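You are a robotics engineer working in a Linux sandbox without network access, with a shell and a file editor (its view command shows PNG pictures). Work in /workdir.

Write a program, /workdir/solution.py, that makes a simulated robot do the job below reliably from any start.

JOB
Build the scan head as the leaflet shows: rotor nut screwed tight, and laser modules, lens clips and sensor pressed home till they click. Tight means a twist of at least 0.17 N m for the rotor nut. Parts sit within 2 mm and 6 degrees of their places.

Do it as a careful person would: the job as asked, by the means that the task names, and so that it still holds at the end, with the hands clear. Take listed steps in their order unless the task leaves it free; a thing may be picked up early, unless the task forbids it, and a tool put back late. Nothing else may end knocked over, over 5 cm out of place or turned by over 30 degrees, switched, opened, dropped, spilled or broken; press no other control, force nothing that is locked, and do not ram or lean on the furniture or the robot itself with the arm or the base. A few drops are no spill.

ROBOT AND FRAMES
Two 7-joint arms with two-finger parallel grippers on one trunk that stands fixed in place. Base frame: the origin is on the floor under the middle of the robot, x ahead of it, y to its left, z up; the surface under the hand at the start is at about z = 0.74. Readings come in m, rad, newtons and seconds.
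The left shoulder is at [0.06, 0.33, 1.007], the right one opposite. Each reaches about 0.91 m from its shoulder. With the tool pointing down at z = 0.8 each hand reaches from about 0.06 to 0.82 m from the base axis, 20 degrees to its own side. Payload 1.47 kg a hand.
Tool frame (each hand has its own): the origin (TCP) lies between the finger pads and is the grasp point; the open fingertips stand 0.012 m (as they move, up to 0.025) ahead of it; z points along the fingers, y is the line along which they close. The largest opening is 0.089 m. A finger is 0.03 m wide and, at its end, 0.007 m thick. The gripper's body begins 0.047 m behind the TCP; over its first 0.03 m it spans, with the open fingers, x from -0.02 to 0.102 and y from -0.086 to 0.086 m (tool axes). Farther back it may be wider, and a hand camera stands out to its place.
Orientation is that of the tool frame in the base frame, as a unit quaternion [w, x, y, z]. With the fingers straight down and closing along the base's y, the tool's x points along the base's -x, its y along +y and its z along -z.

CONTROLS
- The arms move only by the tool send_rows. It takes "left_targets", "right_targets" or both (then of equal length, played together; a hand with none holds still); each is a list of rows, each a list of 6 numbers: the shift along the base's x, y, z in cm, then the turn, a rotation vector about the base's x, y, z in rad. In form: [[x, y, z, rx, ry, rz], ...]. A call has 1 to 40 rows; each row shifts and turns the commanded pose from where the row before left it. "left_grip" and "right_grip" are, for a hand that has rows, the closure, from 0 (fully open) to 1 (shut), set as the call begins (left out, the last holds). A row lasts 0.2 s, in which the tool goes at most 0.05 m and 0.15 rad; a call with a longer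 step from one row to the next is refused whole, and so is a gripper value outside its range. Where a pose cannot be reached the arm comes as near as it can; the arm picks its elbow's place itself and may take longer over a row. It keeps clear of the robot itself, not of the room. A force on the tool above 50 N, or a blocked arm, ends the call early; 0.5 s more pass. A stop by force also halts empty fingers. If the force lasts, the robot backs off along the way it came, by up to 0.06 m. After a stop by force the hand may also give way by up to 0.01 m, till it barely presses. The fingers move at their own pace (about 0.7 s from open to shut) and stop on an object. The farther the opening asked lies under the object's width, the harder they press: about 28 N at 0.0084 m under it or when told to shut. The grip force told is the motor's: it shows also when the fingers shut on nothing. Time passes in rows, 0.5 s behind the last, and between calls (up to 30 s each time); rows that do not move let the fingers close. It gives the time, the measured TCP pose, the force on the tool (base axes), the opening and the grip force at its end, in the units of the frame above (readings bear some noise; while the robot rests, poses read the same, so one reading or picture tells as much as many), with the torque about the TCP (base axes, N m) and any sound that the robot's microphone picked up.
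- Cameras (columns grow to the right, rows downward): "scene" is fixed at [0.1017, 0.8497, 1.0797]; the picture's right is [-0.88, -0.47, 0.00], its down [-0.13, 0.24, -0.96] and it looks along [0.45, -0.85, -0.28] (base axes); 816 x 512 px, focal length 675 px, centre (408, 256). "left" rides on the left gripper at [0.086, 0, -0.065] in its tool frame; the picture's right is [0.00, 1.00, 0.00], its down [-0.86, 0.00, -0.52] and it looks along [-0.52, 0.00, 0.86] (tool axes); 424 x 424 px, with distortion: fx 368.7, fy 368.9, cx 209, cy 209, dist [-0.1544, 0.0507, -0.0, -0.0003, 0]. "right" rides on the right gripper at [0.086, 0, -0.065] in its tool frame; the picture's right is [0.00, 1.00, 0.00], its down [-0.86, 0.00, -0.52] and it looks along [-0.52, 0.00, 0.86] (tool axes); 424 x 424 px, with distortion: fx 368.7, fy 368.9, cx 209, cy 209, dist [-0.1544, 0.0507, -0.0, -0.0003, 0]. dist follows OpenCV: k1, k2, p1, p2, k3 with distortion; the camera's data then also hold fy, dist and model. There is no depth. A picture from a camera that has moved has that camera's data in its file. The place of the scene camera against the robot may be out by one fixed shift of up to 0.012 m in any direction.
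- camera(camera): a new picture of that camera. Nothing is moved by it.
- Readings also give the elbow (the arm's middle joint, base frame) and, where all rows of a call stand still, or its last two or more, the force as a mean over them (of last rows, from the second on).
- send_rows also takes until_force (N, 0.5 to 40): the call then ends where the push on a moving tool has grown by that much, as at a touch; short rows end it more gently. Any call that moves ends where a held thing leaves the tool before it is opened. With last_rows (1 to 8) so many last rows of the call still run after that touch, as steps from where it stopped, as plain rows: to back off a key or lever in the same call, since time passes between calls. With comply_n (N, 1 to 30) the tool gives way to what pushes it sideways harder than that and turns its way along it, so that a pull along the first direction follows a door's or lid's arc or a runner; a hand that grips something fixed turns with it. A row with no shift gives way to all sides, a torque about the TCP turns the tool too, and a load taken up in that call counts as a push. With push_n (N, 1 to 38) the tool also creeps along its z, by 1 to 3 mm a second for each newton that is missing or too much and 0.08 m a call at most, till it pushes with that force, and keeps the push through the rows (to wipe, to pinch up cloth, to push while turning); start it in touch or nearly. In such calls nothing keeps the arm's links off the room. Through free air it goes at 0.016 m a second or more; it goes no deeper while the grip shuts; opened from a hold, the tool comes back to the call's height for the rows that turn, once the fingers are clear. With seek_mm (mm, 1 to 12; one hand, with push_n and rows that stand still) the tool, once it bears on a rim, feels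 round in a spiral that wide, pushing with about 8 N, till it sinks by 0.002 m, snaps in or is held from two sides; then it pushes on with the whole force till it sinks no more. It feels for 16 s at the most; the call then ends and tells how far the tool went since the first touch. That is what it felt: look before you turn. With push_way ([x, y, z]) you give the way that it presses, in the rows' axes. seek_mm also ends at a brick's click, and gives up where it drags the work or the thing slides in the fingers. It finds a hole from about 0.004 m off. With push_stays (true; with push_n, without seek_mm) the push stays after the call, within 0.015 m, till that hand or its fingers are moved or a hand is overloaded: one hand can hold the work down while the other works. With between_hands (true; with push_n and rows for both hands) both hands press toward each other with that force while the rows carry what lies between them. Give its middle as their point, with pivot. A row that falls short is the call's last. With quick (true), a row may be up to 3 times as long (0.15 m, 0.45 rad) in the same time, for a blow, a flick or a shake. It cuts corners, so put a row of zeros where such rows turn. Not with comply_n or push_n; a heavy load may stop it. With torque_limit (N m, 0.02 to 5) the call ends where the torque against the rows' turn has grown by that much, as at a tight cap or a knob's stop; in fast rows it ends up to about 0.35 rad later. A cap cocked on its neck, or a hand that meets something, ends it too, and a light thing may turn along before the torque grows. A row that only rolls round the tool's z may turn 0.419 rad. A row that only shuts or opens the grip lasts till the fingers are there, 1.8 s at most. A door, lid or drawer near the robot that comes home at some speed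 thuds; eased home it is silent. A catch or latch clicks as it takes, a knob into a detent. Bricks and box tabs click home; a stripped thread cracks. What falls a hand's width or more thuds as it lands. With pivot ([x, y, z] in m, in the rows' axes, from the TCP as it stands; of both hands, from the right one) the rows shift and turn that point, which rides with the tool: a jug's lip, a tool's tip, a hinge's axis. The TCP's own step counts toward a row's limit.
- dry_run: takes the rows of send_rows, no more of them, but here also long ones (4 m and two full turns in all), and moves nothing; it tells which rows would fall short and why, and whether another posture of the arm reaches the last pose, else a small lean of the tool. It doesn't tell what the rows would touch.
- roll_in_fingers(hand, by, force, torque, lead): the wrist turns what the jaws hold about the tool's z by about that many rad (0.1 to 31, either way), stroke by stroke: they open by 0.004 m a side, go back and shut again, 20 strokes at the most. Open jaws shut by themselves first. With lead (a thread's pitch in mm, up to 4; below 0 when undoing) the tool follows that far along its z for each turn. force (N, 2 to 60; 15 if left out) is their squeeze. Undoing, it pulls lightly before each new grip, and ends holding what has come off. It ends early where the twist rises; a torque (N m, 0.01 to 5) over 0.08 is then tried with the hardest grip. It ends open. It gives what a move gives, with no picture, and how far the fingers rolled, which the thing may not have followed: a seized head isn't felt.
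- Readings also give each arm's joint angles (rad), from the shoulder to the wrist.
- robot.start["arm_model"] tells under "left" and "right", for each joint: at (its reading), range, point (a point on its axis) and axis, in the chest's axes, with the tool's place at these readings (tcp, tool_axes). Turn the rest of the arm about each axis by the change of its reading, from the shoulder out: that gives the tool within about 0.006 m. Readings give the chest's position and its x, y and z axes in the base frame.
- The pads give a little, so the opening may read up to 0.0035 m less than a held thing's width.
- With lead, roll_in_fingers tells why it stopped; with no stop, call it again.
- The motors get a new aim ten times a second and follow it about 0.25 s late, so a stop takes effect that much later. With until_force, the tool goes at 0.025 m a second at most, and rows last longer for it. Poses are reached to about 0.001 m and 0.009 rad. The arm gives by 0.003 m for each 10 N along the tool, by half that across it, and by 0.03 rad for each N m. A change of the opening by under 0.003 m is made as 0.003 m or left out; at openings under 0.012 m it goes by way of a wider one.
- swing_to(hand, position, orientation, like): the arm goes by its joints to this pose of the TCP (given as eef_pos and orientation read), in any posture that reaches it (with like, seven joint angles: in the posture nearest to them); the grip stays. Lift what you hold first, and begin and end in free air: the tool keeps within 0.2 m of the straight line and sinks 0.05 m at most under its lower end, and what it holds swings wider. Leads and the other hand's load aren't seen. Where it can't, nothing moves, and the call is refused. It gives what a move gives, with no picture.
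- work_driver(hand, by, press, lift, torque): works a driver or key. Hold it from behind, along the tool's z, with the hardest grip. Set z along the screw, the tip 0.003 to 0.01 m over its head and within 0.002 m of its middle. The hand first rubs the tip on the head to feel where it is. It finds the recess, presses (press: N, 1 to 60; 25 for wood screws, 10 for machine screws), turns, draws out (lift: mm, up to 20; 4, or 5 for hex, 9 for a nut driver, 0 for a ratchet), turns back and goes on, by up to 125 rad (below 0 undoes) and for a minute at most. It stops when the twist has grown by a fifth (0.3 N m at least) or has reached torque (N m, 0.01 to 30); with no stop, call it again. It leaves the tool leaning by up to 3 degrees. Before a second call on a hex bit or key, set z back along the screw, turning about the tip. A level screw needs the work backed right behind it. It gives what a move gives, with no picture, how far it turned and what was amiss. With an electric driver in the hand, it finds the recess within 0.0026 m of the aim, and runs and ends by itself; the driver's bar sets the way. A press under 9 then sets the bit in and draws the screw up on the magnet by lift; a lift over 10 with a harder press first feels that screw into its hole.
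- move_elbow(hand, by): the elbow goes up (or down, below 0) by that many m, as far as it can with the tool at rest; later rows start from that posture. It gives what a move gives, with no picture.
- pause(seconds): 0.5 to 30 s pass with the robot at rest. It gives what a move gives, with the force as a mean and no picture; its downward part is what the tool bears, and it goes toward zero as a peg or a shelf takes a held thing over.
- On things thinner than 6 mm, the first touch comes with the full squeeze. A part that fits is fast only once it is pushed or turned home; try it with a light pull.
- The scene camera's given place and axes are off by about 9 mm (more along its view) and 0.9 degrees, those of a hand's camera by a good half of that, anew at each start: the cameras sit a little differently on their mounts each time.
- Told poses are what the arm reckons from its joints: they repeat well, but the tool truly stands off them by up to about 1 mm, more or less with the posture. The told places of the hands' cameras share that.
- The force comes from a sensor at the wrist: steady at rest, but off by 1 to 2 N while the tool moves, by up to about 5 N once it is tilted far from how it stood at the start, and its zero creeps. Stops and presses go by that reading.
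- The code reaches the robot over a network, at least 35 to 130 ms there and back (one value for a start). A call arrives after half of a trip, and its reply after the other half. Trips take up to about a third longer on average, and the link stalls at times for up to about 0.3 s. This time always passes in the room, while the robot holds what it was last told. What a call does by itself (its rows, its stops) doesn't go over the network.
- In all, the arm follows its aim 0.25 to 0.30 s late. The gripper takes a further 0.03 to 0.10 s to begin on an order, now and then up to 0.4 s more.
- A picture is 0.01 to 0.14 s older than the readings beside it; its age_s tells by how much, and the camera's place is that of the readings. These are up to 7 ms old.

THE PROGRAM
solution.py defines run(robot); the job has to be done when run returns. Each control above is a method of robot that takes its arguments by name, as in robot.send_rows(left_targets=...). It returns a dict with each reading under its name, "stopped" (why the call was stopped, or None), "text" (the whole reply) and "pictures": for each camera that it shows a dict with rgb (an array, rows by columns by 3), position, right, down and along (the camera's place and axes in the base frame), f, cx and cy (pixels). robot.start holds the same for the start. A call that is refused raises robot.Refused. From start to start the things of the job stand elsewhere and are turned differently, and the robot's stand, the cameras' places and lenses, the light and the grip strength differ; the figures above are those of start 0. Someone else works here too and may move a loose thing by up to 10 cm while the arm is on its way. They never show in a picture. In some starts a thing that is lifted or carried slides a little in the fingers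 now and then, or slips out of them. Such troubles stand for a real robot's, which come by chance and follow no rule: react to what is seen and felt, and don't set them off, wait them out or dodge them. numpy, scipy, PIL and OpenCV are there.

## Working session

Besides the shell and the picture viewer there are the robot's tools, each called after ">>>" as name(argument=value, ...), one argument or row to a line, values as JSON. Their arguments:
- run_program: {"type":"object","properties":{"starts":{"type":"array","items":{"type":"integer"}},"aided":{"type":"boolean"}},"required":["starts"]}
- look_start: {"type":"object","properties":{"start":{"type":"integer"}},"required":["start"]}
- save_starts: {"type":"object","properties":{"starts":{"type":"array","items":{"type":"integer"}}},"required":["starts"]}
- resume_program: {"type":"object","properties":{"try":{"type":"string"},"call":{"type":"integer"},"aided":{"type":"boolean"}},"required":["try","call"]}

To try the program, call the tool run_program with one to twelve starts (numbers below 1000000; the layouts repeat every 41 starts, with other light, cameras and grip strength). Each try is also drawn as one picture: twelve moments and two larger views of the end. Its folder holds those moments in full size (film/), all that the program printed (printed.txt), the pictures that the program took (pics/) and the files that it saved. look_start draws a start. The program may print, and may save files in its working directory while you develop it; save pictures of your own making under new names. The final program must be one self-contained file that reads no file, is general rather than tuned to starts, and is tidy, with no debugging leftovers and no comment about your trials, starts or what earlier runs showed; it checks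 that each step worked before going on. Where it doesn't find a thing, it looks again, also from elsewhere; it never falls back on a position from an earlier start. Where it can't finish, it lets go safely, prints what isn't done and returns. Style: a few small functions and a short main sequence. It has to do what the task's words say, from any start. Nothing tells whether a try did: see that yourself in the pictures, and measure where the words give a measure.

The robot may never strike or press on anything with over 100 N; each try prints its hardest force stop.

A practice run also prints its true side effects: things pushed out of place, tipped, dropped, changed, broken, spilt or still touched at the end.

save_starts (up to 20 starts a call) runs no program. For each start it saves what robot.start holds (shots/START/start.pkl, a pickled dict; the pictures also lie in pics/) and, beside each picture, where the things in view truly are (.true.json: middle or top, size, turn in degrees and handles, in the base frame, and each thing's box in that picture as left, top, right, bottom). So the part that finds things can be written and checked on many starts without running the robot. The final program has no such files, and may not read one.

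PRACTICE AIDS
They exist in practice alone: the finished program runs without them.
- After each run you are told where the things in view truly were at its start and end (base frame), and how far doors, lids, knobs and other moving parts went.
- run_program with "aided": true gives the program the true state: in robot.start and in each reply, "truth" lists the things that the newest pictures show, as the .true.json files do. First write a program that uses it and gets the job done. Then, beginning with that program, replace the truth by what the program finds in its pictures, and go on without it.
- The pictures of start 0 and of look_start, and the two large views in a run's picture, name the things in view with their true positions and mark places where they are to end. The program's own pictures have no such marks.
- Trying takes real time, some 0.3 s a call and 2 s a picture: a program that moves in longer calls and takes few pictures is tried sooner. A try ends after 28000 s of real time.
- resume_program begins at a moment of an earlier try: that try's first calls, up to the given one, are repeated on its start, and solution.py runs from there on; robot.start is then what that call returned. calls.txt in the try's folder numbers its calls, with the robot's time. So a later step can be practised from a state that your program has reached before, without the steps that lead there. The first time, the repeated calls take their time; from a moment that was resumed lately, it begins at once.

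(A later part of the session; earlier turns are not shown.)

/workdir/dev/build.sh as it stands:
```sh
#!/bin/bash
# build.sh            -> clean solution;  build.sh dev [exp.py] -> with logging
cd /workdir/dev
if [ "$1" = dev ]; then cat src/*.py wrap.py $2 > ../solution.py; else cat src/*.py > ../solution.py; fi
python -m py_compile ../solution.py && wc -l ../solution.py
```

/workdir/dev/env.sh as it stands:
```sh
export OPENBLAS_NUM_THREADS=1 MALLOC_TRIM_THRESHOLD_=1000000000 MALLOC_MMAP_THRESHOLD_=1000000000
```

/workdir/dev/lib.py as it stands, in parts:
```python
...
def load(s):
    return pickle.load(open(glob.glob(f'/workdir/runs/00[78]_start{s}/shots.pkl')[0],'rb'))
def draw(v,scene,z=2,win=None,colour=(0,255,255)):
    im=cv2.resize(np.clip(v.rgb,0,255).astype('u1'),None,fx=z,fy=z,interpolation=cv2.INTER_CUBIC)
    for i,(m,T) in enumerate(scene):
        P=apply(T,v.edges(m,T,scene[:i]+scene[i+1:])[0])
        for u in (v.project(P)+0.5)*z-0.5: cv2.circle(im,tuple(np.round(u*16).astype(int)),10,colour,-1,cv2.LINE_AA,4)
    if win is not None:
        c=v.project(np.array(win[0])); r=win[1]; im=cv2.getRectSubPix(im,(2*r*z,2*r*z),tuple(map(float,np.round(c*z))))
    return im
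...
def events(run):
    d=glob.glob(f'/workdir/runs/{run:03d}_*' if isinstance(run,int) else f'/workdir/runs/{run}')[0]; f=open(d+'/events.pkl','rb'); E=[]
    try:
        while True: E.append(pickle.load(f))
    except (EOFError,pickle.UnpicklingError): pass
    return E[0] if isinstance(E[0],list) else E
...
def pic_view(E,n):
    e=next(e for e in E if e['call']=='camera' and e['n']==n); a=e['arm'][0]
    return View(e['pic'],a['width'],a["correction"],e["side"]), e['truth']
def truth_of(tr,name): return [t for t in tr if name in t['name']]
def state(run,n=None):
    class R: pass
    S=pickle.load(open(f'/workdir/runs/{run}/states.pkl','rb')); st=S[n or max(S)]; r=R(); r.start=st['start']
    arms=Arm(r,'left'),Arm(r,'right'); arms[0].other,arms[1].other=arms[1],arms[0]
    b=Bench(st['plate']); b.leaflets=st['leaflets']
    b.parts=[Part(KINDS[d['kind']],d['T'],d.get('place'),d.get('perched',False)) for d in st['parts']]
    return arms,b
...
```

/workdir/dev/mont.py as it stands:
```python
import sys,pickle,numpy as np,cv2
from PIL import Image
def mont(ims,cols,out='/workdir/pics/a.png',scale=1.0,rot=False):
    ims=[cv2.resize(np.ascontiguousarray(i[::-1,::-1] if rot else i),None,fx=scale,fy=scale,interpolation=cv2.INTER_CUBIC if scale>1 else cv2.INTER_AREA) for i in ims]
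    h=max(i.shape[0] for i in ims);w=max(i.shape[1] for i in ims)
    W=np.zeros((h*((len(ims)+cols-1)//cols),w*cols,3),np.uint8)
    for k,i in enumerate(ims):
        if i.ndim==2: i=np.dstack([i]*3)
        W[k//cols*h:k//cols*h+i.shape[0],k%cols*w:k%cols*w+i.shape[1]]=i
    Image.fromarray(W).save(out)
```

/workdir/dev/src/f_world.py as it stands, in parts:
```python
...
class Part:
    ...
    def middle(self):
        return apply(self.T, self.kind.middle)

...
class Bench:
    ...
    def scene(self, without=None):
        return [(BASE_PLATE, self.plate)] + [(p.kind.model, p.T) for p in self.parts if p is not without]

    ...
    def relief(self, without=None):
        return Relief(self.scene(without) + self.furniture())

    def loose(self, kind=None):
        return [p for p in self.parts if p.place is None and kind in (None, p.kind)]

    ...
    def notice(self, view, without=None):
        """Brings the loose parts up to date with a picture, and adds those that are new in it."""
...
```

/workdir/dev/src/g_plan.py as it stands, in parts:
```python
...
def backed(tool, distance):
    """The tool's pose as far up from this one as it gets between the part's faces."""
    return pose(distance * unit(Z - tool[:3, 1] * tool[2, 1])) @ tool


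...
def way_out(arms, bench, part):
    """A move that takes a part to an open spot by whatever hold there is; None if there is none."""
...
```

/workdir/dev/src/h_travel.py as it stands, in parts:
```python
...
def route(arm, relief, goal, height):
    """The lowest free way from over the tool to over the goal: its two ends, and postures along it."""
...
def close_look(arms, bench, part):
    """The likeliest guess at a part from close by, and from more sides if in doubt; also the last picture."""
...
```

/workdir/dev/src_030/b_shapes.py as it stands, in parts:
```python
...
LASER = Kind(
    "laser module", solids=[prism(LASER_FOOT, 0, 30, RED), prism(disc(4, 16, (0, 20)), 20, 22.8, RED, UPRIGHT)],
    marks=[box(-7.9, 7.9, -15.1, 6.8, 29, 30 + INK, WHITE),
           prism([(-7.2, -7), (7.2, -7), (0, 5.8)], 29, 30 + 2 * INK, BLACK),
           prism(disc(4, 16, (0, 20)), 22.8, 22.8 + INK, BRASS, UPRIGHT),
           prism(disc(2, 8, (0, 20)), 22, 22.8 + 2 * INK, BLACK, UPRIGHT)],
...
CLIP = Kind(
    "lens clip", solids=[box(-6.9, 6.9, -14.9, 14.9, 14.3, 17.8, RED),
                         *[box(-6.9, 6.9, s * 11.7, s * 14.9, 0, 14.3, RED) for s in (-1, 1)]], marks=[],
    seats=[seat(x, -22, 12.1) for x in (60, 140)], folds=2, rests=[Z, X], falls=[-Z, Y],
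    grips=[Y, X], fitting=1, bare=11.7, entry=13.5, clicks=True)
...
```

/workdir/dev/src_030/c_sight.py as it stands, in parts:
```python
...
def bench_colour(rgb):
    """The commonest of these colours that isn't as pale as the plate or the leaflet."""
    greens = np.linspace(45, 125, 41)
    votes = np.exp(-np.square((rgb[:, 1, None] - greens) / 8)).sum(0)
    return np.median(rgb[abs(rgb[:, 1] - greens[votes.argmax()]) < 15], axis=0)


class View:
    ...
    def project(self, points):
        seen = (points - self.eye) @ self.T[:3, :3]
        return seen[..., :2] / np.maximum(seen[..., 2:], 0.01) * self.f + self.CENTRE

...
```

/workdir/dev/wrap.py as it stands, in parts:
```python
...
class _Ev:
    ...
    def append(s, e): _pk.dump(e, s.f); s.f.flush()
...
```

```bash
cd /workdir/runs; grep -n -B14 -A12 "something is in the way" 031_start102/log.txt | cut -c1-230; grep "REFUSED" 031_start101/log.txt | head -1; grep -n -A16 "inspect \['long scan" 031_start102/log.txt | cut -c1-230 | head -60
```

```text
376-  > inspect ['laser module'] n=423 real=1443 cpu=392
377-  > next_step ['laser module'] n=425 real=1455 cpu=395
378-   step ('left', 'lean', 65, 25, 'w', 0.03, 'place', None, 0.09, 'at [726.99 211.12 749.8 ] up [ 1.  0. -0.] to [530.18 237.42 760.  ]')
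379-  > pick ['left', 'laser module'] n=425 real=1469 cpu=400
380-   #426 send l 1 {'left_grip': 0.55} t=1030 p=[722.  200.4 847.8] F=[-0.2  0.2 -0.4] M=[-0.04 -0.04  0.03] w=40.0  
381-   #429 send l 1 {'until_force': 8} t=1035 p=[721.  223.8 801.2] F=[0.5 1.2 0.2] M=[-0.06 -0.03 -0.08] w=40.0  
382-   fit[pick] pic#430 share=0.75/126 moved=[ 0.06  0.13 -0.1  -0.07 -0.05 -0.11] truth-prior=[1.01 0.88 0.2 ] tilt=90 yaw=112.0
383-   #431 send l 2 {'until_force': 5} t=1037 p=[721.1 224.2 766.5] F=[0.7 1.7 0.2] M=[-0.09 -0.02 -0.14] w=40.0  
384-   #432 send l 1 {'left_grip': 1.0} t=1038 p=[721.1 224.2 766.5] F=[0.8 1.7 0.3] M=[-0.08  0.01 -0.16] w=29.9  
385-  > bring_in ['left'] n=432 real=1475 cpu=400
386-  > set_down ['left'] n=432 real=1475 cpu=400
387-   #436 send l 2 {'until_force': 8} t=1047 p=[546.8 252.6 806. ] F=[ 0.2  0.2 -1.1] M=[-0.04 -0.01  0.03] w=29.9  
388-   #437 send l 10 {'until_force': 3} t=1049 p=[546.7 252.7 797. ] F=[ 0.5  0.6 -0.5] M=[-0.06 -0.01  0.02] w=29.9 STOP the force on the tool changed by as much as was asked 
389-   #438 send l 12 {'until_force': 3} t=1050 p=[546.7 252.6 797. ] F=[ 0.3  0.5 -0.2] M=[-0.02  0.01  0.02] w=29.9 STOP the force on the tool changed by as much as was asked 
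390:   TROUBLE set_down something is in the way on the bench
391-  > recover ['left'] n=439 real=1485 cpu=401
392-   #440 send l 1 {'left_grip': 1.0} t=1052 p=[546.7 252.6 797. ] F=[ 0.2  0.3 -0.2] M=[-0.03  0.    0.02] w=29.9  
393-   > set_down ['left'] n=440 real=1487 cpu=401
394-    #442 swin l 0  t=1055 p=[570.7 235.3 825.6] F=[ 0.4  0.2 -0.4] M=[-0.01  0.04  0.03] w=0.0 STOP the held thing left the tool 
395-    TROUBLE set_down a move was stopped: stopped (left hand): the held thing left the tool; the commanded pose is now the measured one
396-   #443 send l 1 {'left_grip': 1.0} t=1056 p=[570.7 235.4 825.7] F=[-0.1  0.1 -0.5] M=[-0.01 -0.01  0.04] w=0.0  
397-   #444 send l 1 {'left_grip': 0.55} t=1057 p=[570.7 235.4 825.6] F=[ 0.   0.1 -0.5] M=[0.   0.   0.04] w=40.0  
398-   LOSE laser module [555.43 228.81 811.22]
399-   > hunt ['laser module'] n=445 real=1490 cpu=402
400-    fit[plate_shift] pic#454 share=0.71/1522 moved=[-0.01 -0.67 -0.25 -0.23 -0.02  0.11] 
401-    fallen views=4 ev=5.5 5.4 share=0.70
402-    HUNT laser module 0.09 (array([572.27, 186.82, 755.  ]), array([ 0.,  0., -1.]), False) (array([0.27, 0.82, 0.  ]), 180)
   #146 swing_to REFUSED it found no way there; nothing moved {'hand': 'right', 'position': [0.701, -0.047, 0.829], 'like': [0.423, 0.825, 0.0, 1.279, -0.032, 0.874, 0.226], 'orientation': [-0.014, 0.991, 0.107, 0.082]} from [array([ 0.48,  0.99,  0.02,  0.98, -0.21,  1.04, -2.23])]
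604:  > inspect ['long scan lens'] n=673 real=2174 cpu=597
605-  > next_step ['long scan lens'] n=675 real=2185 cpu=606
606-   step None
607-  > way_out ['long scan lens'] n=675 real=2188 cpu=609
608-   step ('right', 'lean', 24, 0, 'w', 0.0238, 'place', None, 3.0, 'at [ 799.76 -310.02  752.45] up [-0. -0.  1.] to [ 625.72 -275.78  744.84]')
609-  > pick ['right', 'long scan lens'] n=675 real=2193 cpu=614
610-   #676 send r 1 {'right_grip': 0.56} t=1765 p=[ 794.9 -315.2  851.4] F=[ 0.3 -0.9  0.2] M=[0.15 0.02 0.04] w=39.3  
611-   #678 send r 1 {'until_force': 8} t=1768 p=[ 775.7 -310.8  807.9] F=[ 0.1 -0.7  0.6] M=[0.13 0.04 0.07] w=39.3  
612-   fit[pick] pic#679 share=0.91/143 moved=[-0.72  0.51 -0.58  0.25  0.11  0.21] truth-prior=[ 0.24 -0.98  0.55] tilt=0 yaw=-88.0
613-   #680 send r 2 {'until_force': 5} t=1770 p=[ 789.3 -309.6  775. ] F=[ 0.3 -0.8  0.5] M=[0.13 0.05 0.08] w=39.3  
614-   #681 send r 1 {'right_grip': 1.0} t=1771 p=[ 789.4 -309.5  777. ] F=[-0.6 -0.8  3.1] M=[0.11 0.07 0.07] w=26.8  
615-  > bring_in ['right'] n=681 real=2201 cpu=614
616-   #682 send r 2 {'until_force': 8} t=1773 p=[ 789.7 -290.5  781. ] F=[ 0.1 -0.8 -0.4] M=[0.13 0.04 0.08] w=25.2  
617-  > set_down ['right'] n=682 real=2202 cpu=614
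618-   #686 send r 2 {'until_force': 8} t=1784 p=[ 621.3 -275.2  813.8] F=[ 0.2 -0.6 -0.5] M=[0.1  0.   0.02] w=25.2  
619-   #687 send r 10 {'until_force': 3} t=1787 p=[ 621.2 -275.2  782.9] F=[ 0.2 -0.6  1.2] M=[0.11 0.01 0.02] w=25.2  
620-   #688 send r 1 {'right_grip': 0.56} t=1788 p=[ 620.8 -274.5  781.7] F=[ 0.3 -0.6  0.4] M=[0.1  0.01 0.02] w=39.3  
621:  > inspect ['long scan lens'] n=689 real=2210 cpu=615
622-  > next_step ['long scan lens'] n=691 real=2213 cpu=617
623-   step ('right', 'lean', 0, 0, 'w', 0.0238, 'place', 0, 0.0, 'at [ 622.39 -273.8   752.88] up [-0.  0.  1.] to [ 577.58 -119.38  753.75]')
624-  > pick ['right', 'long scan lens'] n=691 real=2214 cpu=618
625-   #692 send r 1 {'right_grip': 0.62} t=1794 p=[ 610.7 -280.8  854.7] F=[ 0.2 -0.5  0.3] M=[ 0.08 -0.02  0.01] w=34.1  
626-   fit[pick] pic#694 share=0.87/142 moved=[ 0.4  -0.48 -0.44 -0.28  0.03  0.25] truth-prior=[ 0.61 -1.2   0.12] tilt=0 yaw=77.0
627-   #695 send r 2 {'until_force': 5} t=1799 p=[ 623.2 -274.2  774.9] F=[ 0.3 -0.6  0.5] M=[0.1  0.01 0.02] w=34.1  
628-   #696 send r 1 {'right_grip': 1.0} t=1800 p=[ 622.9 -274.3  774.8] F=[-0.1 -0.5  0.5] M=[0.08 0.01 0.01] w=23.9  
629-  > bring_in ['right'] n=696 real=2217 cpu=618
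630-  > put_in ['right'] n=696 real=2217 cpu=618
631-   #700 send r 1 {'until_force': 8} t=1808 p=[ 577.6 -118.8  823.5] F=[-0.1 -0.6 -0.2] M=[ 0.11 -0.05  0.01] w=23.9  
632-   fit[plate_shift] pic#701 share=0.95/287 moved=[ 0.16  0.64 -0.14  0.02  0.13 -0.03] 
633-   SLIDE long scan lens tool frame [ 0.1   0.4  -0.86] tilt 1
634-   #702 send r 17 {'until_force': 4} t=1811 p=[ 578.6 -119.4  813.2] F=[-1.4 -2.2  0.8] M=[0.11 0.02 0.09] w=23.9 STOP the force on the tool changed by as much as was asked 
635-   #703 send r 1 {'push_n': 8, 'seek_mm': 3} t=1814 p=[ 577.6 -120.   788.9] F=[-0.2 -0.6  0.7] M=[0.1  0.   0.01] w=23.9 STOP it sank and bears again, or is held from two sides the right tool went since the first touch: [-0.0
636-   #704 send r 1 {'right_grip': 0.62} t=1816 p=[ 577.6 -120.   788.8] F=[ 0.1 -0.6  0.4] M=[ 0.1  -0.02  0.01] w=34.1  
637-   fit[sits_right] pic#706 share=0.99/85 moved=[ 0.31 -0.48 -0.11  0.28 -0.5  -0.06] truth-prior=[ 0.27 -1.26  0.38] tilt=0 yaw=-90.0
```

```bash
cd /workdir/dev; . ./env.sh; cat > t67.py <<'EOF'
from lib import *
import lib
E=events('031_start72'); arms,b=state('031_start72')
p=b.loose(LASER)[0]
v,tr=pic_view(E,[e['n'] for e in E if e['call']=='camera' and e['n']>=428][0]); b.parts.remove(p); b.notice(v); p=b.loose(LASER)[0]
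def tv(arm,bench,T,parking=False):
    print('view',arm.side,T[:3,3],T[:3,2], [round(x,3) for x in route(arm,bench.relief(),T,0.05)[0][:,2,3]]); raise Trouble
lib.travel=tv
print(close_look(arms,b,p))
T=p.T@way_out(arms,b,p).hold.G; print(route(arms[0],b.relief(),backed(T,.035),.05)[0][:,:3,3])
EOF
python t67.py; cp -r src src_031b; ./build.sh dev
```

```text
view left [0.86 0.41 0.84] [ 0.42 -0.12 -0.9 ] [np.float64(0.987), np.float64(0.843)]
view left [0.8  0.43 0.88] [ 0.41 -0.15 -0.9 ] [np.float64(0.987), np.float64(0.881)]
(None, None)
[[0.46 0.32 0.99]
 [0.89 0.4  0.95]]
1751 ../solution.py
```

>>> run_program(
  starts=[72,74,75,76,77,78,79,80],
  aided=true,
)

```text
start 72: the program ran to its end; ended at 1669 s after 715 calls; force stops 0; side effects: none; picture: runs/032_start72/film.png
truly, at the start (base frame, m): collimator lens middle [0.597, 0.385, 0.756], turned -162.0 degrees; beam mirror middle [0.559, 0.373, 0.757], turned 100.0 degrees; collimator lens middle [0.444, 0.232, 0.756], turned 99.0 degrees; beam mirror middle [0.758, 0.074, 0.757], turned -93.0 degrees; collimator lens middle [0.405, 0.123, 0.756], turned -157.0 degrees; beam mirror middle [0.407, 0.187, 0.757], turned 69.0 degrees; collimator lens middle [0.724, 0.19, 0.756], turned -101.0 degrees; beam mirror middle [0.716, 0.061, 0.757], turned -9.0 degrees; polygon mirror middle [0.382, -0.031, 0.746], turned -9.0 degrees; clamp ring middle [0.701, -0.031, 0.744], turned 25.0 degrees; long scan lens middle [0.619, -0.267, 0.753], turned 44.0 degrees; laser module middle [0.427, 0.32, 0.75], turned -113.0 degrees; laser module middle [0.587, 0.276, 0.75], turned 123.0 degrees; laser module middle [0.646, 0.253, 0.75], turned 98.0 degrees; laser module middle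 [0.836, 0.353, 0.75], turned -37.0 degrees; rotor nut middle [0.523, -0.208, 0.748], turned 69.0 degrees
truly, at the end (base frame, m): collimator lens middle [0.539, 0.015, 0.77], turned 90.0 degrees; beam mirror middle [0.595, 0.115, 0.771], turned -45.0 degrees; collimator lens middle [0.54, 0.165, 0.77], turned -90.0 degrees; beam mirror middle [0.594, 0.015, 0.771], turned -45.0 degrees; collimator lens middle [0.54, 0.115, 0.77], turned 90.0 degrees; beam mirror middle [0.595, 0.165, 0.771], turned -45.0 degrees; collimator lens middle [0.54, 0.065, 0.77], turned 90.0 degrees; beam mirror middle [0.594, 0.065, 0.771], turned -45.0 degrees; polygon mirror middle [0.612, -0.075, 0.774], turned -90.0 degrees; clamp ring middle [0.612, -0.075, 0.784], turned 146.0 degrees; long scan lens middle [0.528, -0.07, 0.767], turned -90.0 degrees; laser module middle [0.481, 0.065, 0.769], turned -91.0 degrees; laser module middle [0.482, 0.165, 0.77], turned -89.0 degrees; laser module middle [0.481, 0.115, 0.769], turned -90.0 degrees; laser module middle [0.482, 0.015, 0.77], turned -89.0 degrees; rotor nut middle [0.612, -0.075, 0.796], turned 173.0 degrees
seated [4, 4, 4, 1, 1, 1, 1, 2, 1] real 1905

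start 74: the program ran to its end; ended at 1910 s after 810 calls; force stops 0; side effects: none; picture: runs/032_start74/film.png
truly, at the start (base frame, m): collimator lens middle [0.459, 0.349, 0.756], turned 14.0 degrees; beam mirror middle [0.655, 0.14, 0.757], turned 38.0 degrees; collimator lens middle [0.662, 0.242, 0.756], turned -128.0 degrees; beam mirror middle [0.373, 0.342, 0.757], turned -163.0 degrees; collimator lens middle [0.38, 0.258, 0.756], turned -96.0 degrees; beam mirror middle [0.342, 0.107, 0.757], turned -43.0 degrees; collimator lens middle [0.451, 0.265, 0.756], turned -178.0 degrees; beam mirror middle [0.46, 0.214, 0.757], turned 65.0 degrees; polygon mirror middle [0.353, -0.24, 0.746], turned 25.0 degrees; clamp ring middle [0.598, -0.26, 0.744], turned 35.0 degrees; long scan lens middle [0.648, -0.396, 0.753], turned 90.0 degrees; laser module middle [0.728, 0.246, 0.75], turned -85.0 degrees; laser module middle [0.361, 0.18, 0.75], turned 93.0 degrees; laser module middle [0.574, 0.273, 0.75], turned -89.0 degrees; laser module middle [0.659, 0.004, 0.75], turned -114.0 degrees; rotor nut middle [0.525, -0.298, 0.748], turned 12.0 degrees
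truly, at the end (base frame, m): collimator lens middle [0.489, -0.035, 0.77], turned -90.0 degrees; beam mirror middle [0.545, 0.065, 0.771], turned -45.0 degrees; collimator lens middle [0.49, 0.015, 0.77], turned 90.0 degrees; beam mirror middle [0.544, -0.035, 0.771], turned -45.0 degrees; collimator lens middle [0.49, 0.065, 0.77], turned 90.0 degrees; beam mirror middle [0.545, 0.115, 0.771], turned -45.0 degrees; collimator lens middle [0.49, 0.115, 0.77], turned 90.0 degrees; beam mirror middle [0.545, 0.015, 0.771], turned -45.0 degrees; polygon mirror middle [0.561, -0.125, 0.774], turned -90.0 degrees; clamp ring middle [0.561, -0.125, 0.784], turned 154.0 degrees; long scan lens middle [0.477, -0.12, 0.767], turned 90.0 degrees; laser module middle [0.431, -0.035, 0.769], turned -90.0 degrees; laser module middle [0.432, 0.065, 0.77], turned -89.0 degrees; laser module middle [0.431, 0.015, 0.769], turned -90.0 degrees; laser module middle [0.431, 0.115, 0.769], turned -91.0 degrees; rotor nut middle [0.561, -0.125, 0.796], turned 116.0 degrees
seated [4, 4, 4, 1, 1, 1, 1, 2, 1] real 2063

start 75: the program ran to its end; ended at 1691 s after 729 calls; force stops 0; side effects: none; picture: runs/032_start75/film.png
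truly, at the start (base frame, m): collimator lens middle [0.462, 0.111, 0.756], turned -93.0 degrees; beam mirror middle [0.527, 0.239, 0.757], turned -8.0 degrees; collimator lens middle [0.696, 0.18, 0.756], turned 24.0 degrees; beam mirror middle [0.77, 0.153, 0.757], turned 135.0 degrees; collimator lens middle [0.655, 0.243, 0.756], turned -137.0 degrees; beam mirror middle [0.772, 0.302, 0.757], turned 158.0 degrees; collimator lens middle [0.736, 0.234, 0.756], turned 15.0 degrees; beam mirror middle [0.738, -0.054, 0.757], turned 79.0 degrees; polygon mirror middle [0.662, -0.344, 0.746], turned 168.0 degrees; clamp ring middle [0.542, -0.257, 0.744], turned 97.0 degrees; long scan lens middle [0.72, -0.233, 0.753], turned -151.0 degrees; laser module middle [0.45, 0.212, 0.75], turned -99.0 degrees; laser module middle [0.459, 0.338, 0.755], turned -87.0 degrees; laser module middle [0.574, 0.298, 0.75], turned -127.0 degrees; laser module middle [0.863, 0.248, 0.75], turned 6.0 degrees; rotor nut middle [0.573, -0.341, 0.748], turned 162.0 degrees
truly, at the end (base frame, m): collimator lens middle [0.59, 0.115, 0.77], turned 90.0 degrees; beam mirror middle [0.645, 0.065, 0.771], turned -45.0 degrees; collimator lens middle [0.59, 0.065, 0.77], turned -90.0 degrees; beam mirror middle [0.645, 0.115, 0.771], turned -45.0 degrees; collimator lens middle [0.59, 0.015, 0.77], turned 90.0 degrees; beam mirror middle [0.645, 0.015, 0.771], turned -45.0 degrees; collimator lens middle [0.59, -0.035, 0.77], turned 90.0 degrees; beam mirror middle [0.645, -0.035, 0.771], turned -45.0 degrees; polygon mirror middle [0.662, -0.125, 0.774], turned 44.0 degrees; clamp ring middle [0.662, -0.125, 0.784], turned -140.0 degrees; long scan lens middle [0.578, -0.12, 0.767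], turned 90.0 degrees; laser module middle [0.531, 0.065, 0.769], turned -90.0 degrees; laser module middle [0.532, 0.115, 0.769], turned -90.0 degrees; laser module middle [0.531, 0.015, 0.769], turned -90.0 degrees; laser module middle [0.531, -0.035, 0.769], turned -91.0 degrees; rotor nut middle [0.662, -0.125, 0.796], turned -96.0 degrees
seated [4, 4, 4, 1, 1, 1, 1, 2, 1] real 1859

start 76: the program ran to its end; ended at 1745 s after 742 calls; force stops 0; side effects: none; picture: runs/032_start76/film.png
truly, at the start (base frame, m): collimator lens middle [0.441, 0.016, 0.756], turned 158.0 degrees; beam mirror middle [0.743, 0.187, 0.757], turned 156.0 degrees; collimator lens middle [0.594, 0.1, 0.756], turned 34.0 degrees; beam mirror middle [0.699, 0.242, 0.757], turned 133.0 degrees; collimator lens middle [0.605, 0.227, 0.756], turned 145.0 degrees; beam mirror middle [0.725, 0.126, 0.757], turned -135.0 degrees; collimator lens middle [0.434, -0.04, 0.756], turned 107.0 degrees; beam mirror middle [0.443, -0.104, 0.757], turned 54.0 degrees; polygon mirror middle [0.71, -0.489, 0.746], turned -167.0 degrees; clamp ring middle [0.598, -0.438, 0.744], turned -115.0 degrees; long scan lens middle [0.767, -0.209, 0.753], turned -73.0 degrees; laser module middle [0.809, 0.179, 0.75], turned 133.0 degrees; laser module middle [0.451, 0.108, 0.75], turned 21.0 degrees; laser module middle [0.592, 0.159, 0.75], turned 57.0 degrees; laser module middle [0.769, 0.051, 0.75], turned 15.0 degrees; rotor nut middle [0.444, -0.259, 0.748], turned 9.0 degrees
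truly, at the end (base frame, m): collimator lens middle [0.59, 0.015, 0.77], turned -90.0 degrees; beam mirror middle [0.645, -0.035, 0.771], turned -45.0 degrees; collimator lens middle [0.59, -0.085, 0.77], turned 90.0 degrees; beam mirror middle [0.645, -0.085, 0.771], turned -45.0 degrees; collimator lens middle [0.59, -0.134, 0.77], turned -90.0 degrees; beam mirror middle [0.645, 0.015, 0.771], turned -45.0 degrees; collimator lens middle [0.59, -0.035, 0.77], turned -90.0 degrees; beam mirror middle [0.645, -0.135, 0.771], turned -45.0 degrees; polygon mirror middle [0.662, -0.225, 0.774], turned 63.0 degrees; clamp ring middle [0.662, -0.225, 0.784], turned 147.0 degrees; long scan lens middle [0.578, -0.219, 0.767], turned 90.0 degrees; laser module middle [0.531, -0.135, 0.769], turned -90.0 degrees; laser module middle [0.532, 0.015, 0.769], turned -90.0 degrees; laser module middle [0.532, -0.035, 0.769], turned -90.0 degrees; laser module middle [0.532, -0.085, 0.769], turned -90.0 degrees; rotor nut middle [0.662, -0.225, 0.796], turned 113.0 degrees
seated [4, 4, 4, 1, 1, 1, 1, 2, 1] real 1942

start 77: the program ran to its end; ended at 3537 s after 1202 calls; force stops 0; side effects: none; picture: runs/032_start77/film.png
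truly, at the start (base frame, m): collimator lens middle [0.437, -0.253, 0.756], turned 105.0 degrees; beam mirror middle [0.645, 0.07, 0.757], turned 25.0 degrees; collimator lens middle [0.64, 0.131, 0.756], turned 173.0 degrees; beam mirror middle [0.768, -0.254, 0.757], turned -24.0 degrees; collimator lens middle [0.589, 0.184, 0.756], turned -156.0 degrees; beam mirror middle [0.741, -0.06, 0.757], turned -171.0 degrees; collimator lens middle [0.478, 0.03, 0.756], turned -21.0 degrees; beam mirror middle [0.439, -0.026, 0.757], turned 18.0 degrees; polygon mirror middle [0.772, -0.461, 0.746], turned 125.0 degrees; clamp ring middle [0.494, -0.407, 0.744], turned -92.0 degrees; long scan lens middle [0.467, -0.487, 0.753], turned 30.0 degrees; laser module middle [0.507, 0.163, 0.755], turned -74.0 degrees; laser module middle [0.754, 0.066, 0.75], turned -26.0 degrees; laser module middle [0.551, 0.1, 0.75], turned 83.0 degrees; laser module middle [0.479, 0.089, 0.75], turned -51.0 degrees; rotor nut middle [0.735, -0.332, 0.748], turned -91.0 degrees
truly, at the end (base frame, m): collimator lens middle [0.59, -0.185, 0.77], turned 90.0 degrees; beam mirror middle [0.645, -0.135, 0.771], turned -46.0 degrees; collimator lens middle [0.59, -0.085, 0.77], turned 90.0 degrees; beam mirror middle [0.645, -0.185, 0.771], turned -45.0 degrees; collimator lens middle [0.59, -0.135, 0.77], turned 90.0 degrees; beam mirror middle [0.645, -0.035, 0.771], turned -45.0 degrees; collimator lens middle [0.59, -0.035, 0.77], turned 90.0 degrees; beam mirror middle [0.645, -0.085, 0.771], turned -46.0 degrees; polygon mirror middle [0.772, -0.461, 0.746], turned 125.0 degrees; clamp ring middle [0.494, -0.407, 0.744], turned -92.0 degrees; long scan lens middle [0.467,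 -0.487, 0.753], turned 30.0 degrees; laser module middle [0.507, 0.163, 0.755], turned -74.0 degrees; laser module middle [0.754, 0.066, 0.75], turned -26.0 degrees; laser module middle [0.551, 0.1, 0.75], turned 83.0 degrees; laser module middle [0.479, 0.089, 0.75], turned -51.0 degrees; rotor nut middle [0.735, -0.332, 0.748], turned -91.0 degrees
Stopped: a laser module was not found. Not put in: laser module, laser module, laser module, laser module, polygon mirror, clamp ring, rotor nut, long scan lens, lens clip, lens clip, sensor
seated [4, 4, 0, 0, 0, 0, 0, 0, 0] real 4308

start 78: the program ran to its end; ended at 1848 s after 788 calls; force stops 0; side effects: none; picture: runs/032_start78/film.png
truly, at the start (base frame, m): collimator lens middle [0.599, 0.179, 0.756], turned 34.0 degrees; beam mirror middle [0.644, 0.193, 0.757], turned -144.0 degrees; collimator lens middle [0.519, 0.233, 0.756], turned -22.0 degrees; beam mirror middle [0.455, 0.182, 0.757], turned -95.0 degrees; collimator lens middle [0.532, 0.19, 0.756], turned 81.0 degrees; beam mirror middle [0.631, 0.247, 0.757], turned -46.0 degrees; collimator lens middle [0.33, 0.139, 0.756], turned 103.0 degrees; beam mirror middle [0.667, 0.125, 0.757], turned -61.0 degrees; polygon mirror middle [0.747, -0.313, 0.746], turned 114.0 degrees; clamp ring middle [0.339, -0.109, 0.744], turned 61.0 degrees; long scan lens middle [0.485, -0.283, 0.753], turned 154.0 degrees; laser module middle [0.418, 0.274, 0.75], turned 80.0 degrees; laser module middle [0.493, 0.293, 0.75], turned 19.0 degrees; laser module middle [0.743, 0.249, 0.75], turned 48.0 degrees; laser module middle [0.619, 0.325, 0.75], turned -34.0 degrees; rotor nut middle [0.632, -0.276, 0.748], turned -78.0 degrees
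truly, at the end (base frame, m): collimator lens middle [0.49, 0.065, 0.77], turned -90.0 degrees; beam mirror middle [0.544, 0.015, 0.771], turned -45.0 degrees; collimator lens middle [0.489, -0.035, 0.77], turned 89.0 degrees; beam mirror middle [0.545, 0.114, 0.771], turned -46.0 degrees; collimator lens middle [0.49, 0.115, 0.77], turned -90.0 degrees; beam mirror middle [0.545, -0.036, 0.771], turned -45.0 degrees; collimator lens middle [0.49, 0.015, 0.77], turned -90.0 degrees; beam mirror middle [0.545, 0.065, 0.771], turned -45.0 degrees; polygon mirror middle [0.561, -0.126, 0.774], turned 136.0 degrees; clamp ring middle [0.561, -0.125, 0.784], turned -178.0 degrees; long scan lens middle [0.477, -0.12, 0.767], turned -90.0 degrees; laser module middle [0.432, 0.115, 0.769], turned -90.0 degrees; laser module middle [0.432, 0.065, 0.77], turned -89.0 degrees; laser module middle [0.431, 0.015, 0.769], turned -91.0 degrees; laser module middle [0.431, -0.035, 0.769], turned -90.0 degrees; rotor nut middle [0.561, -0.125, 0.796], turned 25.0 degrees
seated [4, 4, 4, 1, 1, 1, 1, 2, 1] real 2036

start 79: the program ran to its end; ended at 2368 s after 990 calls; force stops 0; side effects: none; picture: runs/032_start79/film.png
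truly, at the start (base frame, m): collimator lens middle [0.791, 0.212, 0.756], turned 154.0 degrees; beam mirror middle [0.739, 0.09, 0.757], turned -159.0 degrees; collimator lens middle [0.592, 0.15, 0.756], turned -67.0 degrees; beam mirror middle [0.44, -0.029, 0.757], turned -74.0 degrees; collimator lens middle [0.748, 0.174, 0.756], turned 111.0 degrees; beam mirror middle [0.738, -0.03, 0.757], turned -154.0 degrees; collimator lens middle [0.444, 0.096, 0.756], turned -53.0 degrees; beam mirror middle [0.782, 0.261, 0.757], turned 95.0 degrees; polygon mirror middle [0.732, -0.467, 0.746], turned -78.0 degrees; clamp ring middle [0.559, -0.272, 0.744], turned -7.0 degrees; long scan lens middle [0.749, -0.231, 0.753], turned 83.0 degrees; laser module middle [0.496, 0.136, 0.75], turned -5.0 degrees; laser module middle [0.651, 0.193, 0.75], turned -34.0 degrees; laser module middle [0.451, 0.04, 0.75], turned -104.0 degrees; laser module middle [0.432, 0.179, 0.75], turned -7.0 degrees; rotor nut middle [0.471, -0.332, 0.748], turned 169.0 degrees
truly, at the end (base frame, m): collimator lens middle [0.59, -0.085, 0.77], turned 90.0 degrees; beam mirror middle [0.644, 0.065, 0.771], turned -45.0 degrees; collimator lens middle [0.59, 0.065, 0.77], turned 90.0 degrees; beam mirror middle [0.645, -0.085, 0.771], turned -45.0 degrees; collimator lens middle [0.59, -0.035, 0.77], turned 90.0 degrees; beam mirror middle [0.645, -0.035, 0.771], turned -45.0 degrees; collimator lens middle [0.59, 0.015, 0.77], turned 90.0 degrees; beam mirror middle [0.644, 0.015, 0.771], turned -45.0 degrees; polygon mirror middle [0.662, -0.175, 0.774], turned 180.0 degrees; clamp ring middle [0.662, -0.175, 0.784], turned 116.0 degrees; long scan lens middle [0.578, -0.17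, 0.767], turned 90.0 degrees; laser module middle [0.531, 0.015, 0.77], turned -90.0 degrees; laser module middle [0.531, -0.035, 0.769], turned -90.0 degrees; laser module middle [0.531, 0.065, 0.769], turned -90.0 degrees; laser module middle [0.531, -0.085, 0.769], turned -90.0 degrees; rotor nut middle [0.662, -0.175, 0.796], turned -78.0 degrees
seated [4, 4, 4, 1, 1, 1, 1, 2, 1] real 2563

start 80: the program ran to its end; ended at 2660 s after 1138 calls; force stops 0; side effects: none; picture: runs/032_start80/film.png
truly, at the start (base frame, m): collimator lens middle [0.538, 0.098, 0.756], turned -132.0 degrees; beam mirror middle [0.35, -0.128, 0.757], turned 122.0 degrees; collimator lens middle [0.487, 0.124, 0.756], turned -141.0 degrees; beam mirror middle [0.359, 0.169, 0.757], turned -97.0 degrees; collimator lens middle [0.681, -0.229, 0.756], turned 114.0 degrees; beam mirror middle [0.596, 0.173, 0.757], turned -170.0 degrees; collimator lens middle [0.483, 0.07, 0.756], turned 49.0 degrees; beam mirror middle [0.636, 0.171, 0.757], turned -97.0 degrees; polygon mirror middle [0.539, -0.421, 0.746], turned -26.0 degrees; clamp ring middle [0.352, -0.333, 0.744], turned -10.0 degrees; long scan lens middle [0.416, -0.398, 0.753], turned -17.0 degrees; laser module middle [0.692, 0.093, 0.75], turned -9.0 degrees; laser module middle [0.693, -0.066, 0.75], turned 30.0 degrees; laser module middle [0.426, 0.055, 0.75], turned 113.0 degrees; laser module middle [0.362, 0.09, 0.75], turned -78.0 degrees; rotor nut middle [0.723, -0.151, 0.748], turned 84.0 degrees
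truly, at the end (base frame, m): collimator lens middle [0.49, -0.085, 0.77], turned 90.0 degrees; beam mirror middle [0.544, -0.135, 0.771], turned -45.0 degrees; collimator lens middle [0.49, -0.135, 0.77], turned 90.0 degrees; beam mirror middle [0.545, -0.185, 0.771], turned -45.0 degrees; collimator lens middle [0.49, -0.185, 0.77], turned -90.0 degrees; beam mirror middle [0.545, -0.035, 0.771], turned -45.0 degrees; collimator lens middle [0.49, -0.035, 0.77], turned -90.0 degrees; beam mirror middle [0.545, -0.085, 0.771], turned -45.0 degrees; polygon mirror middle [0.562, -0.275, 0.774], turned -133.0 degrees; clamp ring middle [0.562, -0.275, 0.784], turned -101.0 degrees; long scan lens middle [0.478, -0.27, 0.767], turned 90.0 degrees; laser module middle [0.431, -0.135, 0.769], turned -90.0 degrees; laser module middle [0.432, -0.085, 0.769], turned -90.0 degrees; laser module middle [0.432, -0.035, 0.769], turned -89.0 degrees; laser module middle [0.432, -0.185, 0.769], turned -90.0 degrees; rotor nut middle [0.562, -0.275, 0.796], turned -176.0 degrees
seated [4, 4, 4, 1, 1, 1, 1, 2, 1] real 2805
```

```bash
cd /workdir/runs; grep -n "found \|search\|LOSE\|HUNT\|TROUBLE\|install" 032_start77/log.txt | cut -c1-160 | head -40; for s in 72 74 75 76 78 79 80; do echo == $s; grep "found \|TROUBLE\|HUNT\|REFUSED\|NOTRIGHT" 032_start$s/log.txt | sed 's/^ *//; s/a move was stopped: stopped//; s/; the commanded.*//; s/array//g' | cut -c1-130 | uniq -c; done
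```

```text
9: > search ['laser module'] n=42 real=215 cpu=55
11:   LOSE long scan lens [ 761.63 -435.33  753.07]
13:   LOSE sensor [ 776.75 -289.53  748.94]
27:   HUNT laser module 0.1 None None
32:   HUNT laser module 0.1 None None
37:   HUNT laser module 0.1 None None
41:   HUNT laser module 0.1 None None
45:   HUNT laser module 0.1 None None
50:   HUNT laser module 0.1 None None
54:   HUNT laser module 0.1 None None
59:   HUNT laser module 0.1 None None
63:   HUNT laser module 0.1 None None
68:   HUNT laser module 0.1 None None
71:   HUNT laser module 0.1 None None
74:   HUNT laser module 0.1 None None
82:   HUNT laser module 0.1 None None
87:   HUNT laser module 0.1 None None
92:   HUNT laser module 0.1 None None
96:   HUNT laser module 0.1 None None
100:   HUNT laser module 0.1 None None
105:   HUNT laser module 0.1 None None
109:   HUNT laser module 0.1 None None
115:   HUNT laser module 0.1 None None
119:   HUNT laser module 0.1 None None
124:   HUNT laser module 0.1 None None
127:   HUNT laser module 0.1 None None
130:   HUNT laser module 0.1 None None
136: found [4, 5, 3, 2, 1, 1, 1, 2, 7]
138: > install [] n=528 real=2931 cpu=1489
184: > install [] n=572 real=2998 cpu=1514
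203: > install [] n=588 real=3015 cpu=1516
223: > install [] n=605 real=3031 cpu=1518
242: > install [] n=622 real=3048 cpu=1522
261: > install [] n=639 real=3061 cpu=1525
285: > install [] n=667 real=3094 cpu=1534
305: > install [] n=684 real=3111 cpu=1538
325: > install [] n=701 real=3130 cpu=1543
326:  > search ['laser module'] n=701 real=3130 cpu=1543
331:    LOSE collimator lens [447.8  222.67 756.01]
333:    LOSE sensor [ 955.08 -534.99  749.16]
== 72
      1 found [4, 4, 4, 1, 1, 1, 1, 2, 1]
      1 NOTRIGHT collimator lens 1
== 74
      1 found [4, 4, 4, 1, 1, 1, 1, 2, 1]
      1 NOTRIGHT polygon mirror 1
      1 TROUBLE put_in a long scan lens did not go in
      4 TROUBLE set_down something is in the way on the bench
      1 HUNT long scan lens 0.025 (([ 504.63, -256.72,  753.  ]), ([0., 0., 1.]), False) (([0.63, 1.28, 0.  ]), 0)
      1 TROUBLE set_down  in row 2 (right hand): the held thing left the tool
      1 HUNT lens clip 0.09 (([ 395.06, -382.07,  746.9 ]), ([1., 0., 0.]), False) (([ -81.94, -262.07,  -20.1 ]), 0)
== 75
      1 found [4, 5, 4, 1, 1, 1, 1, 2, 1]
== 76
      1 found [4, 4, 4, 1, 1, 1, 1, 2, 2]
== 78
      1 found [4, 4, 4, 1, 1, 1, 1, 2, 1]
      1 TROUBLE pick a laser module doesn't lie as it seemed to
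      1 HUNT laser module 0.025 None None
      1 NOTRIGHT polygon mirror 1
      1 #610 swing_to REFUSED it found no way there; nothing moved {'hand': 'left', 'position': [0.323, -0.351, 0.815], 'like': [1.332, 0.
      1 #611 swing_to REFUSED it found no way there; nothing moved {'hand': 'left', 'position': [0.323, -0.351, 0.855], 'like': [1.329, 0.
      1 #612 swing_to REFUSED it found no way there; nothing moved {'hand': 'left', 'position': [0.323, -0.351, 0.915], 'like': [1.324, 0.
      1 TROUBLE pick there is no free way
      1 NOTRIGHT beam mirror 4
      1 HUNT beam mirror 0.025 (([543.95, -34.47, 770.44]), ([-0.01,  0.05,  1.  ]), True) (([-0.05,  0.53, -0.56]), 0)
== 79
      1 found [4, 4, 4, 1, 1, 1, 1, 2, 1]
      1 TROUBLE pick a laser module doesn't lie as it seemed to
      1 HUNT laser module 0.025 None None
      1 TROUBLE put_in  (left hand): the held thing left the tool
      1 HUNT laser module 0.09 (([530.34,  -4.89, 769.33]), ([-0.92, -0.03, -0.39]), True) (([0.34, 0.11, 0.33]), 113)
      1 HUNT laser module 0.025 (([530.32,  -4.94, 769.23]), ([-0.92, -0.02, -0.39]), True) (([0.32, 0.06, 0.23]), 113)
      1 TROUBLE set_down  (left hand): the held thing left the tool
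      1 HUNT laser module 0.09 (([496.34, 160.74, 761.4 ]), ([0., 1., 0.]), False) (([ 1.34, -0.26,  0.4 ]), 90)
      1 NOTRIGHT polygon mirror 1
      1 TROUBLE put_in  in row 3 (right hand): the held thing left the tool
      1 HUNT long scan lens 0.09 (([ 784.96, -237.37,  751.9 ]), ([0., 1., 0.]), False) (([ 0.96, -0.37, -0.1 ]), 90)
== 80
      1 found [4, 4, 4, 1, 1, 1, 1, 2, 1]
      1 NOTRIGHT collimator lens 1
      1 TROUBLE set_down  in row 3 (right hand): the held thing left the tool
      1 HUNT laser module 0.09 (([596.35, 126.65, 750.  ]), ([-1.,  0.,  0.]), False) (([-1.65, -0.35,  0.  ]), 90)
      1 TROUBLE set_down  (left hand): the held thing left the tool
      1 HUNT laser module 0.09 (([433.23,  98.38, 750.  ]), ([1., 0., 0.]), False) (([-0.77,  0.38,  0.  ]), 90)
      1 TROUBLE set_down  in row 2 (left hand): the held thing left the tool
      1 HUNT laser module 0.09 (([497.51, 112.82, 750.  ]), ([1., 0., 0.]), False) (([-0.49, -0.18,  0.  ]), 90)
      1 TROUBLE set_down  in row 2 (right hand): the held thing left the tool
      1 HUNT laser module 0.09 (([519.47,  99.42, 750.  ]), ([-1.,  0.,  0.]), False) (([-1.53,  0.42,  0.  ]), 90)
      1 TROUBLE put_in  (left hand): the held thing left the tool
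      1 HUNT laser module 0.09 (([ 460.37, -111.16,  767.62]), ([ 0.97, -0.12, -0.22]), True) (([-0.63, -0.16, -0.38]), 104)
      1 HUNT laser module 0.025 (([ 460.31, -111.22,  768.  ]), ([ 0.97, -0.12, -0.23]), True) (([-0.69, -0.22, -0.  ]), 104)
      1 NOTRIGHT polygon mirror 1
```

```bash
cd /workdir/dev; . ./env.sh; cat > t68.py <<'EOF'
from lib import *
E=events('032_start77'); S=pickle.load(open('/workdir/runs/032_start77/states.pkl','rb')); arms,b=state('032_start77',min(S))
print([(p.kind.name[:5],p.middle[:2].round(3).tolist()) for p in b.parts if p.kind in (LASER,CLIP)])
pics=[e for e in E if e['call']=='camera' and e['side']=='left'][5:9]; ims=[]
for e in pics:
    v,tr=pic_view(E,e['n']); print(e['n'],v.bench, bench_colour(e['pic']['rgb'].reshape(-1,3)[::13].astype(float)))
    for t in truth_of(tr,'laser'):
        u=v.project(np.array(t['centre'])); 
        if (abs(u-231)<200).all(): x,y=u.astype(int); print('   ',t['centre'],u.round(),v.rgb[y,x])
    ims.append(draw(v,b.scene(),1))
mont(ims,4)
EOF
python t68.py
```

```text
[('laser', [0.753, 0.067]), ('laser', [0.478, 0.089]), ('lens ', [0.583, -0.421]), ('lens ', [0.454, -0.394]), ('laser', [0.55, 0.1])]
15 [215.  95.  27.] [191.  83.  24.]
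17 [215.  95.  27.] [181.  73.  22.]
19 [215.  95.  27.] [197.  79.  25.]
    [0.754, 0.066, 0.75] [268. 296.] [262.86  49.24  55.24]
    [0.551, 0.1, 0.75] [ 91. 424.] [263.06  67.71  65.66]
21 [215.  95.  27.] [196.  79.  25.]
    [0.507, 0.163, 0.755] [198. 209.] [143.75  90.49  37.95]
    [0.551, 0.1, 0.75] [262. 263.] [259.64  48.43  56.17]
    [0.479, 0.089, 0.75] [190. 294.] [261.15  56.29  61.46]
```

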